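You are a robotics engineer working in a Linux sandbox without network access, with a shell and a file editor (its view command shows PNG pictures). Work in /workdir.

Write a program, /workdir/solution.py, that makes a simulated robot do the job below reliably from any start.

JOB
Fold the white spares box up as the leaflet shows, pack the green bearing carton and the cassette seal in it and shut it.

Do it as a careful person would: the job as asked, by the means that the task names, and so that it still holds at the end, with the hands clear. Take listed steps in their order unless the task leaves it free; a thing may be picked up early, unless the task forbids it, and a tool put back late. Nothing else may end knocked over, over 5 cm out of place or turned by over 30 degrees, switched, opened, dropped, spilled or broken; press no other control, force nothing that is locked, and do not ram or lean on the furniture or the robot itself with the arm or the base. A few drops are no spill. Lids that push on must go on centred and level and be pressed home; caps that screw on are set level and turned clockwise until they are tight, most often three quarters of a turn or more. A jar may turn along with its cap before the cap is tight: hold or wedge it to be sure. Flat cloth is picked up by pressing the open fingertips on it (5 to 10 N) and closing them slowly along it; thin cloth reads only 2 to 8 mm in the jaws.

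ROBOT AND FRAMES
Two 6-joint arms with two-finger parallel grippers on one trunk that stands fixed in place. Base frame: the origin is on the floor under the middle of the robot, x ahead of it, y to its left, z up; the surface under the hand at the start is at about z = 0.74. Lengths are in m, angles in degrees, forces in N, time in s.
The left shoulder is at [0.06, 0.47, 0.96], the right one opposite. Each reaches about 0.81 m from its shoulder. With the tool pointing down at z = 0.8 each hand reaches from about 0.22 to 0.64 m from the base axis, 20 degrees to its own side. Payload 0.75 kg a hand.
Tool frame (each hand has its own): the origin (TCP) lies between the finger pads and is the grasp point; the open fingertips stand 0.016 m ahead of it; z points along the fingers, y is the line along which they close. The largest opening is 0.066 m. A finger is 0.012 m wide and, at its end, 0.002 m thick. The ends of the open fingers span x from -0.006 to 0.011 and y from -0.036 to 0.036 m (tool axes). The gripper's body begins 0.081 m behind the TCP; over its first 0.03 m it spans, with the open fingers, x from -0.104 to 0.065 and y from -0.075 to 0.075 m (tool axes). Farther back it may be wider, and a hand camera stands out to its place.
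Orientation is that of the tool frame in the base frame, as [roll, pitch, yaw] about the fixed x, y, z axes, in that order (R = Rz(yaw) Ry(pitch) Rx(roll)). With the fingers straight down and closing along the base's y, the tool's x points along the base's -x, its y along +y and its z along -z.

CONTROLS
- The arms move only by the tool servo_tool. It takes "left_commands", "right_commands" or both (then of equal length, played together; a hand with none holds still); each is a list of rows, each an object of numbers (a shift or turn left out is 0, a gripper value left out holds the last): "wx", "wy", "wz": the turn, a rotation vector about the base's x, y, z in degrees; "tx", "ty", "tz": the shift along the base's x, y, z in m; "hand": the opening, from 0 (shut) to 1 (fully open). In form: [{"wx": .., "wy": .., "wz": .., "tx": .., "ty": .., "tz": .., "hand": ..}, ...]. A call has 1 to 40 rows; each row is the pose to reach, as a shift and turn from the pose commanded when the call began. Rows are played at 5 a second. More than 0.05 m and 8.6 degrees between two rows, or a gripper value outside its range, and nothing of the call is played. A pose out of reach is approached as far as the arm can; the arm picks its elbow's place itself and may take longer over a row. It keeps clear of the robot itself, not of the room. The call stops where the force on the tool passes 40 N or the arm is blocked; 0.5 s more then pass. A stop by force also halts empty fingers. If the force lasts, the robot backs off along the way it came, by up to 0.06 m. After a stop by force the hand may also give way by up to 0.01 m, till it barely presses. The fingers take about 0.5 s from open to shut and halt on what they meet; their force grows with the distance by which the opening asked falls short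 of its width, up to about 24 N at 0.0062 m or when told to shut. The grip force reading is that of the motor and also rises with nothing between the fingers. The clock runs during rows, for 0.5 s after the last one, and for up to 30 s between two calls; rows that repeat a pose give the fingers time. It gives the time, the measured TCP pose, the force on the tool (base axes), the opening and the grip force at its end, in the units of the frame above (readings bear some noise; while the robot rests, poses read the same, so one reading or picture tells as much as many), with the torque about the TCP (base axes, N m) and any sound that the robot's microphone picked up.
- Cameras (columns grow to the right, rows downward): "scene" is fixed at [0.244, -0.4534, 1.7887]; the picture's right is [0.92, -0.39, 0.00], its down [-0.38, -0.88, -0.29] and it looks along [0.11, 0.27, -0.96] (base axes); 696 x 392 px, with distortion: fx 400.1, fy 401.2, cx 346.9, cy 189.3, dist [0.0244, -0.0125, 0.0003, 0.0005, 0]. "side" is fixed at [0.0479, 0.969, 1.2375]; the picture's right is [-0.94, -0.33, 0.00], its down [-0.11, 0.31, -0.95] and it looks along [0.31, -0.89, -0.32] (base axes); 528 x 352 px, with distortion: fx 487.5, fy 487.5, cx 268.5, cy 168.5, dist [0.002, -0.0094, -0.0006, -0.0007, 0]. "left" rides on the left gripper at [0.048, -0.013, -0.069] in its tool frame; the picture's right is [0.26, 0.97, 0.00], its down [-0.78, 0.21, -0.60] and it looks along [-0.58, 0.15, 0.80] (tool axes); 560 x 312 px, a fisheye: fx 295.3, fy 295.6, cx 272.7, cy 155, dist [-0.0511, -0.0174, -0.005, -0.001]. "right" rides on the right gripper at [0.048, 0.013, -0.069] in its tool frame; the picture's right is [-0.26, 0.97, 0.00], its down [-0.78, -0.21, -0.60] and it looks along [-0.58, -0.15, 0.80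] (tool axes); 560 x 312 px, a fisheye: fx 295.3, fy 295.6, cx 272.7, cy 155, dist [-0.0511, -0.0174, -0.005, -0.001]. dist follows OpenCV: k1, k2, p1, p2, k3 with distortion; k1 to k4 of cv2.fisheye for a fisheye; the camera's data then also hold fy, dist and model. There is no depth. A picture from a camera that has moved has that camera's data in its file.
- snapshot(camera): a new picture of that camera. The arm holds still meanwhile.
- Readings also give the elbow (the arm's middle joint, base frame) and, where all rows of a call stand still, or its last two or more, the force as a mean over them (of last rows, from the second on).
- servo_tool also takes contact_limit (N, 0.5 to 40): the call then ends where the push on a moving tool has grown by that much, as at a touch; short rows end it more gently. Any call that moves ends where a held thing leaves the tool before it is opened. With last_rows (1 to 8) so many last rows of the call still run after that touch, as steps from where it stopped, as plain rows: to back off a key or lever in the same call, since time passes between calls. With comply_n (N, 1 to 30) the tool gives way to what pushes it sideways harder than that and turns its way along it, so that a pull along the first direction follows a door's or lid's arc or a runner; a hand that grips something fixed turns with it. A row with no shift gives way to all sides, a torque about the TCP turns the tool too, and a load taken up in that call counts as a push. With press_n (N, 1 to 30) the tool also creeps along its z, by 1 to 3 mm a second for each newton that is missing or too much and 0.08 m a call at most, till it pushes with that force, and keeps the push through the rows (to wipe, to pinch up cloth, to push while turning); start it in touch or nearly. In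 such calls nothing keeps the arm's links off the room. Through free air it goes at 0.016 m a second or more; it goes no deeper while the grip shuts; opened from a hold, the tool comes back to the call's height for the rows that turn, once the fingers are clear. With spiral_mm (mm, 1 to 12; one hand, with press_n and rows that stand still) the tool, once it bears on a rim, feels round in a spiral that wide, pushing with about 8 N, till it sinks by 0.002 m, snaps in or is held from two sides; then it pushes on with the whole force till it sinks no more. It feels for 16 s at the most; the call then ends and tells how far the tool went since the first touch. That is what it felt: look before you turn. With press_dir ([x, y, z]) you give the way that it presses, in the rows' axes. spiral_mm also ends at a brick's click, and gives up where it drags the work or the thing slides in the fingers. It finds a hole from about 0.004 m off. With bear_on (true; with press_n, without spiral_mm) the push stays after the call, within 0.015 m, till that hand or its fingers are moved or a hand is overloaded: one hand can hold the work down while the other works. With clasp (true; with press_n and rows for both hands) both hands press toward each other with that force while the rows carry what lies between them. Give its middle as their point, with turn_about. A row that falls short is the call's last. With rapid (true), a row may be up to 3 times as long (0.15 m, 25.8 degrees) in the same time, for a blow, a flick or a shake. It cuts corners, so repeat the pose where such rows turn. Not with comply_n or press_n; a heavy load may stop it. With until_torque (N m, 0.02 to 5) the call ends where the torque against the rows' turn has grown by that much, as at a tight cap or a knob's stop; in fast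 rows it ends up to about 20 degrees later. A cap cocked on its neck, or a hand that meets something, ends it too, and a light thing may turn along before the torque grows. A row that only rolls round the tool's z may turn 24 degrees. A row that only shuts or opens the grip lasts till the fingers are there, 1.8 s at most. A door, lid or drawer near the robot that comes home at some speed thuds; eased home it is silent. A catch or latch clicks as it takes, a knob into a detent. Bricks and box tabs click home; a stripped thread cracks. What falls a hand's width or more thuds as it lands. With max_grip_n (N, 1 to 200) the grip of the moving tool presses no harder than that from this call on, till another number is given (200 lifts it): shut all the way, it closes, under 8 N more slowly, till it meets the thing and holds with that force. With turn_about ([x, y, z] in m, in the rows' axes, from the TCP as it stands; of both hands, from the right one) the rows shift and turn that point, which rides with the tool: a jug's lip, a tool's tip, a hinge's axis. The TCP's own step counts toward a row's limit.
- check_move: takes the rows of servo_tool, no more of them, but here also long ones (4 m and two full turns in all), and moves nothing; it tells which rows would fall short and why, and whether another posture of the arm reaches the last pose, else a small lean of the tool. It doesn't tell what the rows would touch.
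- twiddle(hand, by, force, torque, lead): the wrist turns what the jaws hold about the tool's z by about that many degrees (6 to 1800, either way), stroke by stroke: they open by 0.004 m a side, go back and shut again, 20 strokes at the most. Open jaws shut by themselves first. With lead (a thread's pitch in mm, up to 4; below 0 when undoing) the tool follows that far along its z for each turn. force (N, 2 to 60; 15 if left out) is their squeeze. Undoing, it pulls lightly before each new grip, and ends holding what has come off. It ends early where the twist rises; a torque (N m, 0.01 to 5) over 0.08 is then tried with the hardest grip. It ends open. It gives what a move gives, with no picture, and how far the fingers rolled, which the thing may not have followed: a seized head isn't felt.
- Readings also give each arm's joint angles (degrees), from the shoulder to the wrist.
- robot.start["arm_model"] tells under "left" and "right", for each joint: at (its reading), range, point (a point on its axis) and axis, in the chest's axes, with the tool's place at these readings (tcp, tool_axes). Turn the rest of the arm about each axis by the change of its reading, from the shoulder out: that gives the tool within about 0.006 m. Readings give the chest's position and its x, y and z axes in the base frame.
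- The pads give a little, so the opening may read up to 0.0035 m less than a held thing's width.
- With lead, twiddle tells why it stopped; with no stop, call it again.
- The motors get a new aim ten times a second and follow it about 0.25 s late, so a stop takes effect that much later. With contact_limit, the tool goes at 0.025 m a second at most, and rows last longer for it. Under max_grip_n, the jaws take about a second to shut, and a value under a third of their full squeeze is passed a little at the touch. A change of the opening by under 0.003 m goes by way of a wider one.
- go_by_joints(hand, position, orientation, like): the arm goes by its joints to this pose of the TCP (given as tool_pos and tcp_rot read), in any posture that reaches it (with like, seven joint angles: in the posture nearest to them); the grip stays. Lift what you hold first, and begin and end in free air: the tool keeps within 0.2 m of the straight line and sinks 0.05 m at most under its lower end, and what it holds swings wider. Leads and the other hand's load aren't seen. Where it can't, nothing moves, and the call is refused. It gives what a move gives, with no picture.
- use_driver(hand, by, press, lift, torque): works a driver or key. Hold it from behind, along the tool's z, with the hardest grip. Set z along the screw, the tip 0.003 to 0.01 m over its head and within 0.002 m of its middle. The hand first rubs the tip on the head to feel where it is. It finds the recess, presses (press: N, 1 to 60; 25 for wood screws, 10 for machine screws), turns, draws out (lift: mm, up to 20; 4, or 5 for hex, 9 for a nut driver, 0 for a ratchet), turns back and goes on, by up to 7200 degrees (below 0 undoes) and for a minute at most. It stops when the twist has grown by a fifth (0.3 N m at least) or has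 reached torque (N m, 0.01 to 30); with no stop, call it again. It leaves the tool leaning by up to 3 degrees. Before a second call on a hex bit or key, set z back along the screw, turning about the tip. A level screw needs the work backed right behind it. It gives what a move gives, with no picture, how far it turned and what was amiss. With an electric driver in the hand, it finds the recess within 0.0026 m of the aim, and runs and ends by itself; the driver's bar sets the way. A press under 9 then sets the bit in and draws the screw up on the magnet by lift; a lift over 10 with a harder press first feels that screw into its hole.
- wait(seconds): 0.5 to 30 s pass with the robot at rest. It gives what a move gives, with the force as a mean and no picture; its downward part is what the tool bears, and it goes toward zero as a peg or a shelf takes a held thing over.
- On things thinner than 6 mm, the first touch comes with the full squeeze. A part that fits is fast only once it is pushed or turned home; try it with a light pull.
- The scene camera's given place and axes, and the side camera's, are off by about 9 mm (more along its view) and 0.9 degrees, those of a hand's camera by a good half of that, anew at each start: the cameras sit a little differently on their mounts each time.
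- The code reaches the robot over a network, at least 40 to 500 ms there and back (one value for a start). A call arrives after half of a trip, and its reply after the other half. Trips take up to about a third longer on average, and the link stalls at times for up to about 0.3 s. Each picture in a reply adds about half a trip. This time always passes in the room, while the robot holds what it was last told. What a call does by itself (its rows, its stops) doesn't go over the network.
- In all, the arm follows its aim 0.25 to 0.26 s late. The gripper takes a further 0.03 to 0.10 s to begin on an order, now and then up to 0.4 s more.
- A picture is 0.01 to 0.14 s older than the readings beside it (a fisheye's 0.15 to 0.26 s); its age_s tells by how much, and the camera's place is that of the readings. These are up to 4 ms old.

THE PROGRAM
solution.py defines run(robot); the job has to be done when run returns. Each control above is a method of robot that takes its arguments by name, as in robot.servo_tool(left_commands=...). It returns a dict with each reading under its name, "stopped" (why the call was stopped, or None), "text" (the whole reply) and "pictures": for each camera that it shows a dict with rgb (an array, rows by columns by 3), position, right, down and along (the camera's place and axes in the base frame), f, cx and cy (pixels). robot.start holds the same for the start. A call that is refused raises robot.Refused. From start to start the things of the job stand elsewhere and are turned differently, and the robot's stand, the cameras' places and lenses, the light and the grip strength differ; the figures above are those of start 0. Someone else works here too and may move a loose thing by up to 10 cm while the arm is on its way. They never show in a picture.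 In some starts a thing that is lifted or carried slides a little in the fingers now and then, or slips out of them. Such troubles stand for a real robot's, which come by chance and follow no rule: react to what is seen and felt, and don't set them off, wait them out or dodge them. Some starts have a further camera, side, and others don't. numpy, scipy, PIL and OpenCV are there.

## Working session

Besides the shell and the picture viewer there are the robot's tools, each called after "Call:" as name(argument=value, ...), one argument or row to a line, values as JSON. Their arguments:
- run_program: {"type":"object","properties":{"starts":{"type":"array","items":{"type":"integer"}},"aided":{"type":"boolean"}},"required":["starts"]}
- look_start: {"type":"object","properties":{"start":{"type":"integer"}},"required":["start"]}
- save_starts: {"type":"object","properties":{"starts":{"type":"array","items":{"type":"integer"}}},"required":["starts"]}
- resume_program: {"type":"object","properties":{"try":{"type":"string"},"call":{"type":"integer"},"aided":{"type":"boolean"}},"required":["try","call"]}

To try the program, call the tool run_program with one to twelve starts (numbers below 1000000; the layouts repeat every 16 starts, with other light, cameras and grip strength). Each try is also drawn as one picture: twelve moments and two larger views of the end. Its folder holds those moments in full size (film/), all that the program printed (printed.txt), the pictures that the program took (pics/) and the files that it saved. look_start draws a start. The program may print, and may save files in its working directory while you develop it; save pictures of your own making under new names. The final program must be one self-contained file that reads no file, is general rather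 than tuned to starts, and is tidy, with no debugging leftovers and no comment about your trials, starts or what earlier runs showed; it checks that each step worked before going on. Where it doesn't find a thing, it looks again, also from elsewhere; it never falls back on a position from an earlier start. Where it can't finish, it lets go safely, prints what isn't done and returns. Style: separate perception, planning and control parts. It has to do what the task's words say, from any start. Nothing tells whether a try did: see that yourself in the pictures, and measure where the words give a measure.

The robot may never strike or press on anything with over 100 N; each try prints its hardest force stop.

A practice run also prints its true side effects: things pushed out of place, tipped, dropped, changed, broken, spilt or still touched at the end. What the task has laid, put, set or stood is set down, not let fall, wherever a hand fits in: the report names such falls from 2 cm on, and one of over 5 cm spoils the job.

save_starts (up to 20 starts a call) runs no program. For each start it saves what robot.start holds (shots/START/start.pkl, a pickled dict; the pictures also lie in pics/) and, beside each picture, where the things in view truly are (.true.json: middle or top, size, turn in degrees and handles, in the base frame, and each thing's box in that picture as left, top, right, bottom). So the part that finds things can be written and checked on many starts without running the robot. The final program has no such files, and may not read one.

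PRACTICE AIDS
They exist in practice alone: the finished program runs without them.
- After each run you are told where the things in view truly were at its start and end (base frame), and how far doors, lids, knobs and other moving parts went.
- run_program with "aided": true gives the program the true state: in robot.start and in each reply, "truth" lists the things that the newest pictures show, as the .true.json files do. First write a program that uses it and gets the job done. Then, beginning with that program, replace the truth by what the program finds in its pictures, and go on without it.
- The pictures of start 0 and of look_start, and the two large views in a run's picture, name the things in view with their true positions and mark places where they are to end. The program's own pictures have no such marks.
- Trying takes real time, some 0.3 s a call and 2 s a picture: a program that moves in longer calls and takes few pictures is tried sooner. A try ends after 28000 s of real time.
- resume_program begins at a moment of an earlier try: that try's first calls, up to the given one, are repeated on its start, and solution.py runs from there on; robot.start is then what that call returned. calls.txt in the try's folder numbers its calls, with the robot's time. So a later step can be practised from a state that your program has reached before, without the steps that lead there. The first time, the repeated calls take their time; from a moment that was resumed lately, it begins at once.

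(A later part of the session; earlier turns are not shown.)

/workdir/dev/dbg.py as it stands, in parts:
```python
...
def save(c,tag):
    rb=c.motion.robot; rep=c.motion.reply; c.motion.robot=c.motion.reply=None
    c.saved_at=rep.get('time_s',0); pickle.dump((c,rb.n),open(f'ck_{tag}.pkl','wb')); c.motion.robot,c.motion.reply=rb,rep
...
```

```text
truly, at the start (base frame, m): white spares box middle [0.404, -0.057, 0.741], turned -151.0 degrees; green bearing carton middle [0.59, 0.235, 0.754], turned 68.0 degrees; white spares box inside top [0.404, -0.058, 0.743], turned -151.0 degrees; cassette seal middle [0.503, 0.275, 0.752], turned -115.0 degrees; white spares box right side middle [0.297, -0.116, 0.741], turned to 0.0 degrees (shut 90.0, open 0.0); white spares box right front ear middle [0.236, -0.004, 0.741], turned to -0.0 degrees (shut 90.0, open 0.0); white spares box front wall middle [0.342, 0.054, 0.741], turned to -0.0 degrees (shut 90.0, open 0.0); white spares box wall top middle [0.328, 0.079, 0.741], turned to -0.0 degrees (shut 90.0, open 0.0); white spares box right back ear middle [0.359, -0.226, 0.741], turned to 0.0 degrees (shut 90.0, open 0.0); white spares box back wall middle [0.465, -0.168, 0.741], turned to -0.0 degrees (shut 90.0, open 0.0); white spares box inner wall middle [0.315, 0.103, 0.741], turned to 0.0 degrees (shut 90.0, open 0.0); white spares box left side middle [0.51, 0.002, 0.741], turned to 0.0 degrees (shut 90.0, open 0.0); white spares box left front ear middle [0.448, 0.114, 0.741], turned to -0.0 degrees (shut 90.0, open 0.0); white spares box left back ear middle [0.571, -0.108, 0.741], turned to 0.0 degrees (shut 90.0, open 0.0); white spares box lid middle [0.524, -0.274, 0.741], turned to 0.0 degrees (shut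 90.0, open 0.0); white spares box right lid wing middle [0.428, -0.331, 0.741], turned to 0.0 degrees (shut 90.0, open 0.0)
truly, at the end (base frame, m): white spares box middle [0.335, -0.137, 0.741], turned -159.0 degrees; green bearing carton middle [0.365, -0.13, 0.753], turned 35.0 degrees; white spares box inside top [0.335, -0.139, 0.743], turned -159.0 degrees; cassette seal middle [0.301, -0.099, 0.751], turned -146.0 degrees; teal t-shirt middle [0.422, 0.553, 0.794], its own corners (two of the hem, then the upper outer ends) [[0.482, 0.559, 0.746], [0.471, 0.585, 0.745], [0.503, 0.553, 0.758], [0.461, 0.648, 0.783]], the middle of its top edge [0.403, 0.602, 0.848], 10% lying open; grey laundry tote middle [0.53, 0.54, 0.782], turned -180.0 degrees; white spares box right back ear middle [0.305, -0.253, 0.767], turned to 89.4 degrees (shut 90.0, open 0.0); white spares box back wall middle [0.371, -0.233, 0.767], turned to 87.6 degrees (shut 90.0, open 0.0); red t-shirt middle [0.64, 0.531, 0.796], its own corners (two of the hem, then the upper outer ends) [[0.701, 0.468, 0.745], [0.694, 0.516, 0.746], [0.643, 0.65, 0.745], [0.735, 0.531, 0.745]], the middle of its top edge [0.634, 0.599, 0.817], 12% lying open; white spares box right lid wing middle [0.251, -0.173, 0.768], turned to 92.6 degrees (shut 90.0, open 0.0)
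truly, parts that move: white spares box right side turns from 90 (shut) to 0 (open) degrees: 0 at the start, 0 to 143.9 on the way, 89.6 at the end; white spares box right front ear turns from 90 (shut) to 0 (open) degrees: -0 at the start, -17.5 to 127.2 on the way, 89.6 at the end; white spares box front wall turns from 90 (shut) to 0 (open) degrees: -0 at the start, -1.9 to 91 on the way, 89.5 at the end; white spares box wall top turns from 90 (shut) to 0 (open) degrees: -0 at the start, -0.2 to 89.9 on the way, 89.9 at the end; white spares box right back ear turns from 90 (shut) to 0 (open) degrees: 0 at the start, -17.9 to 141.2 on the way, 89.4 at the end; white spares box back wall turns from 90 (shut) to 0 (open) degrees: -0 at the start, -0.7 to 90.5 on the way, 87.6 at the end; white spares box inner wall turns from 90 (shut) to 0 (open) degrees: 0 at the start, 0 to 114.1 on the way, 90.6 at the end; white spares box left side turns from 90 (shut) to 0 (open) degrees: 0 at the start, 0 to 143.4 on the way, 89.6 at the end
The box is folded, packed and shut.

start 212: the program ran to its end; ended at 1837 s after 582 calls; force stops 1, the hardest at 40 N; side effects: none; picture: runs/071_start212/film.png
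truly, at the start (base frame, m): white spares box middle [0.414, -0.09, 0.741], turned 140.0 degrees; green bearing carton middle [0.505, 0.299, 0.754], turned 95.0 degrees; white spares box inside top [0.413, -0.092, 0.743], turned 140.0 degrees; cassette seal middle [0.409, 0.296, 0.752], turned -88.0 degrees; blue order tray middle [0.457, 0.298, 0.746], turned 92.0 degrees; white spares box right side middle [0.321, -0.012, 0.741], turned to 0.0 degrees (shut 90.0, open 0.0); white spares box right back ear middle [0.24, -0.109, 0.741], turned to 0.0 degrees (shut 90.0, open 0.0); white spares box back wall middle [0.333, -0.188, 0.741], turned to -0.0 degrees (shut 90.0, open 0.0); teal t-shirt middle [0.423, 0.552, 0.794], its own corners (two of the hem, then the upper outer ends) [[0.483, 0.559, 0.746], [0.472, 0.585, 0.745], [0.504, 0.553, 0.758], [0.461, 0.648, 0.783]], the middle of its top edge [0.403, 0.602, 0.848], 10% lying open; white spares box right front ear middle [0.403, 0.085, 0.741], turned to 0.0 degrees (shut 90.0, open 0.0); grey laundry tote middle [0.53, 0.54, 0.782], turned 180.0 degrees; white spares box front wall middle [0.495, 0.007, 0.741], turned to -0.0 degrees (shut 90.0, open 0.0); red t-shirt middle [0.64, 0.531, 0.796], its own corners (two of the hem, then the upper outer ends) [[0.701, 0.468, 0.745], [0.694, 0.515, 0.746], [0.643, 0.65, 0.745], [0.736, 0.531, 0.745]], the middle of its top edge [0.634, 0.598, 0.817], 12% lying open; white spares box left side middle [0.508, -0.168, 0.741], turned to -0.0 degrees (shut 90.0, open 0.0); white spares box wall top middle [0.514, 0.029, 0.741], turned to -0.0 degrees (shut 90.0, open 0.0); white spares box left back ear middle [0.426, -0.265, 0.741], turned to 0.0 degrees (shut 90.0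, open 0.0)
truly, at the end (base frame, m): white spares box middle [0.338, -0.113, 0.741], turned -159.0 degrees; green bearing carton middle [0.36, -0.124, 0.753], turned 36.0 degrees; white spares box inside top [0.339, -0.115, 0.743], turned -159.0 degrees; cassette seal middle [0.301, -0.073, 0.751], turned -102.0 degrees; teal t-shirt middle [0.423, 0.552, 0.794], its own corners (two of the hem, then the upper outer ends) [[0.483, 0.559, 0.746], [0.472, 0.585, 0.745], [0.504, 0.553, 0.758], [0.461, 0.648, 0.783]], the middle of its top edge [0.403, 0.602, 0.848], 10% lying open; grey laundry tote middle [0.53, 0.54, 0.782], turned 180.0 degrees; white spares box right back ear middle [0.31, -0.23, 0.767], turned to 89.6 degrees (shut 90.0, open 0.0); blue order tray middle [0.457, 0.298, 0.746], turned 92.0 degrees; white spares box back wall middle [0.375, -0.209, 0.767], turned to 87.6 degrees (shut 90.0, open 0.0); red t-shirt middle [0.64, 0.531, 0.796], its own corners (two of the hem, then the upper outer ends) [[0.701, 0.468, 0.745], [0.694, 0.515, 0.746], [0.643, 0.65, 0.745], [0.736, 0.531, 0.745]], the middle of its top edge [0.634, 0.598, 0.817], 12% lying open; orange cloth middle [0.611, -0.698, 0.758], its own corners [[0.595, -0.716, 0.741], [0.55, -0.639, 0.741], [0.63, -0.608, 0.741], [0.65, -0.773, 0.741]], 26% lying open
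truly, parts that move: white spares box right side turns from 90 (shut) to 0 (open) degrees: 0 at the start, 0 to 142.4 on the way, 89.6 at the end; white spares box right back ear turns from 90 (shut) to 0 (open) degrees: 0 at the start, -13.8 to 142.1 on the way, 89.6 at the end; white spares box back wall turns from 90 (shut) to 0 (open) degrees: -0 at the start, -1.5 to 90.5 on the way, 87.6 at the end; white spares box right front ear turns from 90 (shut) to 0 (open) degrees: 0 at the start, -13.5 to 128.4 on the way, 89.6 at the end; white spares box front wall turns from 90 (shut) to 0 (open) degrees: -0 at the start, -1.3 to 92.5 on the way, 89.5 at the end; white spares box left side turns from 90 (shut) to 0 (open) degrees: -0 at the start, -0 to 141.2 on the way, 89.6 at the end; white spares box wall top turns from 90 (shut) to 0 (open) degrees: -0 at the start, -0.2 to 85.2 on the way, 84.3 at the end; white spares box left back ear turns from 90 (shut) to 0 (open) degrees: 0 at the start, -11 to 141.8 on the way, 89.6 at the end
setback: stopped in row 5 (left hand): the force on the tool passed its limit at 40 N (the readings are from after the stop); the commanded pose is now the measured one
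The box is folded, packed and shut.

start 215: the program ran to its end; ended at 1617 s after 570 calls; force stops 1, the hardest at 40 N; side effects: none; picture: runs/071_start215/film.png
truly, at the start (base frame, m): white spares box middle [0.389, -0.094, 0.741], turned 180.0 degrees; green bearing carton middle [0.58, 0.174, 0.754], turned 51.0 degrees; white spares box inside top [0.389, -0.096, 0.743], turned 180.0 degrees; cassette seal middle [0.509, 0.238, 0.752], turned -132.0 degrees; white spares box inner wall middle [0.391, 0.089, 0.741], turned to 0.0 degrees (shut 90.0, open 0.0); white spares box wall top middle [0.39, 0.061, 0.741], turned to -0.0 degrees (shut 90.0, open 0.0); white spares box right front ear middle [0.269, 0.034, 0.741], turned to -0.0 degrees (shut 90.0, open 0.0); white spares box front wall middle [0.39, 0.033, 0.741], turned to -0.0 degrees (shut 90.0, open 0.0); white spares box right side middle [0.267, -0.093, 0.741], turned to 0.0 degrees (shut 90.0, open 0.0); white spares box right back ear middle [0.267, -0.219, 0.741], turned to 0.0 degrees (shut 90.0, open 0.0); white spares box left front ear middle [0.512, 0.032, 0.741], turned to -0.0 degrees (shut 90.0, open 0.0); blue order tray middle [0.545, 0.206, 0.746], turned 48.0 degrees; white spares box back wall middle [0.388, -0.221, 0.741], turned to -0.0 degrees (shut 90.0, open 0.0); white spares box left side middle [0.511, -0.095, 0.741], turned to 0.0 degrees (shut 90.0, open 0.0); white spares box right lid wing middle [0.275, -0.345, 0.741], turned to 0.0 degrees (shut 90.0, open 0.0); white spares box left back ear middle [0.51, -0.221, 0.741], turned to 0.0 degrees (shut 90.0, open 0.0)
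truly, at the end (base frame, m): white spares box middle [0.344, -0.117, 0.741], turned -160.0 degrees; green bearing carton middle [0.373, -0.123, 0.753], turned 34.0 degrees; white spares box inside top [0.345, -0.118, 0.743], turned -160.0 degrees; cassette seal middle [0.307, -0.08, 0.751], turned -176.0 degrees; teal t-shirt middle [0.423, 0.552, 0.794], its own corners (two of the hem, then the upper outer ends) [[0.483, 0.559, 0.746], [0.472, 0.585, 0.745], [0.504, 0.553, 0.758], [0.461, 0.648, 0.783]], the middle of its top edge [0.403, 0.602, 0.848], 10% lying open; grey laundry tote middle [0.53, 0.54, 0.782], turned 180.0 degrees; white spares box right back ear middle [0.313, -0.233, 0.767], turned to 89.4 degrees (shut 90.0, open 0.0); white spares box back wall middle [0.379, -0.214, 0.767], turned to 87.6 degrees (shut 90.0, open 0.0); red t-shirt middle [0.64, 0.531, 0.796], its own corners (two of the hem, then the upper outer ends) [[0.701, 0.468, 0.745], [0.694, 0.515, 0.746], [0.643, 0.65, 0.745], [0.736, 0.531, 0.745]], the middle of its top edge [0.634, 0.598, 0.817], 12% lying open; orange cloth middle [0.611, -0.698, 0.758], its own corners [[0.595, -0.716, 0.741], [0.55, -0.639, 0.741], [0.63, -0.608, 0.741], [0.65, -0.773, 0.741]], 26% lying open
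truly, parts that move: white spares box inner wall turns from 90 (shut) to 0 (open) degrees: 0 at the start, 0 to 120.6 on the way, 96.7 at the end; white spares box wall top turns from 90 (shut) to 0 (open) degrees: -0 at the start, -0.2 to 83.8 on the way, 82.8 at the end; white spares box right front ear turns from 90 (shut) to 0 (open) degrees: -0 at the start, -13.2 to 123.8 on the way, 89.6 at the end; white spares box front wall turns from 90 (shut) to 0 (open) degrees: -0 at the start, -2 to 93.1 on the way, 89.5 at the end; white spares box right side turns from 90 (shut) to 0 (open) degrees: 0 at the start, 0 to 142.3 on the way, 89.6 at the end; white spares box right back ear turns from 90 (shut) to 0 (open) degrees: 0 at the start, -13.5 to 137.2 on the way, 89.4 at the end; white spares box left front ear turns from 90 (shut) to 0 (open) degrees: -0 at the start, -4.6 to 124.7 on the way, 89.6 at the end; white spares box back wall turns from 90 (shut) to 0 (open) degrees: -0 at the start, -0.8 to 90.5 on the way, 87.6 at the end
setback: stopped in row 3 (left hand): the force on the tool passed its limit at 40 N (the readings are from after the stop); the commanded pose is now the measured one
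The box is folded, packed and shut.
```

```bash
cd /workdir; cmp solution.py tmp/final_071.py && cmp solution.py runs/071_start207/solution.py && echo same; python -c "
from PIL import Image, ImageDraw
import glob
ims=[]
for d in sorted(glob.glob('runs/071_start*')):
    f=sorted(glob.glob(d+'/film/*.png'))[-1]
    im=Image.open(f).convert('RGB')
    w,h=im.size
    im=im.resize((400,int(400*h/w)))
    ImageDraw.Draw(im).text((5,2),d[-3:],fill=(255,0,0))
    ims.append(im)
w,h=ims[0].size
for f in sorted(glob.glob('runs/071_start207/pics/*scene.png'))[-5:-1]:
    im=Image.open(f).convert('RGB').resize((w,h)); ImageDraw.Draw(im).text((5,2),'207 '+f[-13:],fill=(255,255,0)); ims.append(im)
M=Image.new('RGB',(w*4,h*4))
for i,im in enumerate(ims): M.paste(im,((i%4)*w,(i//4)*h))
M.save('tmp/m.png')
"
```

```text
same
```

View /workdir/tmp/m.png

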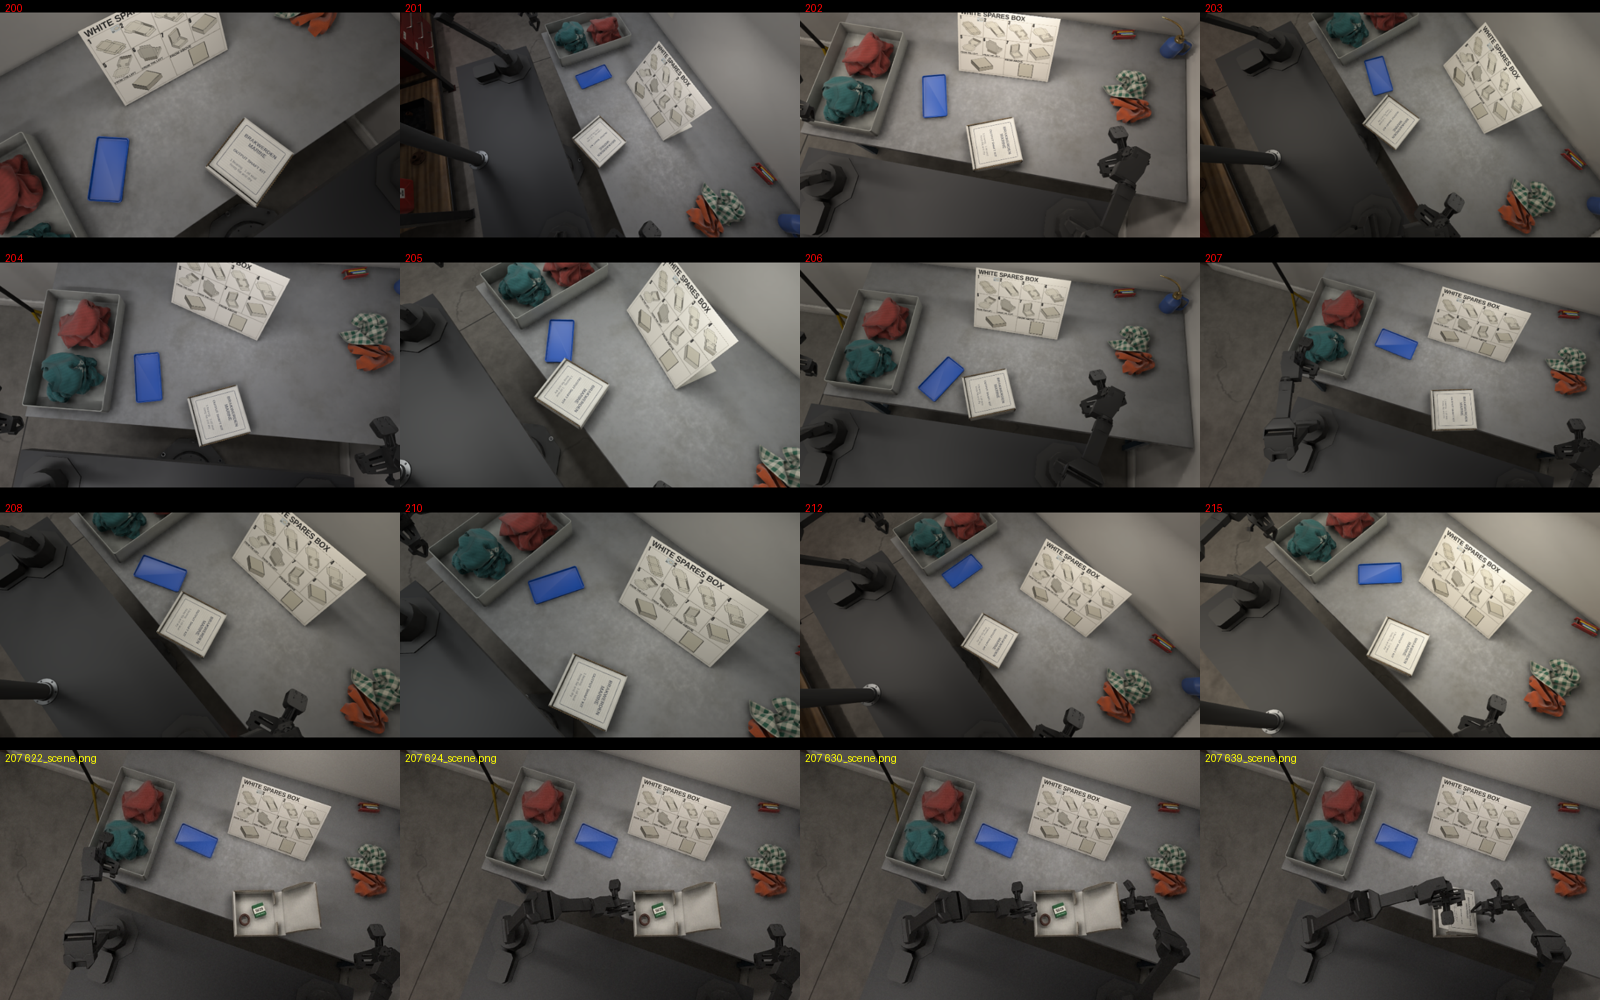

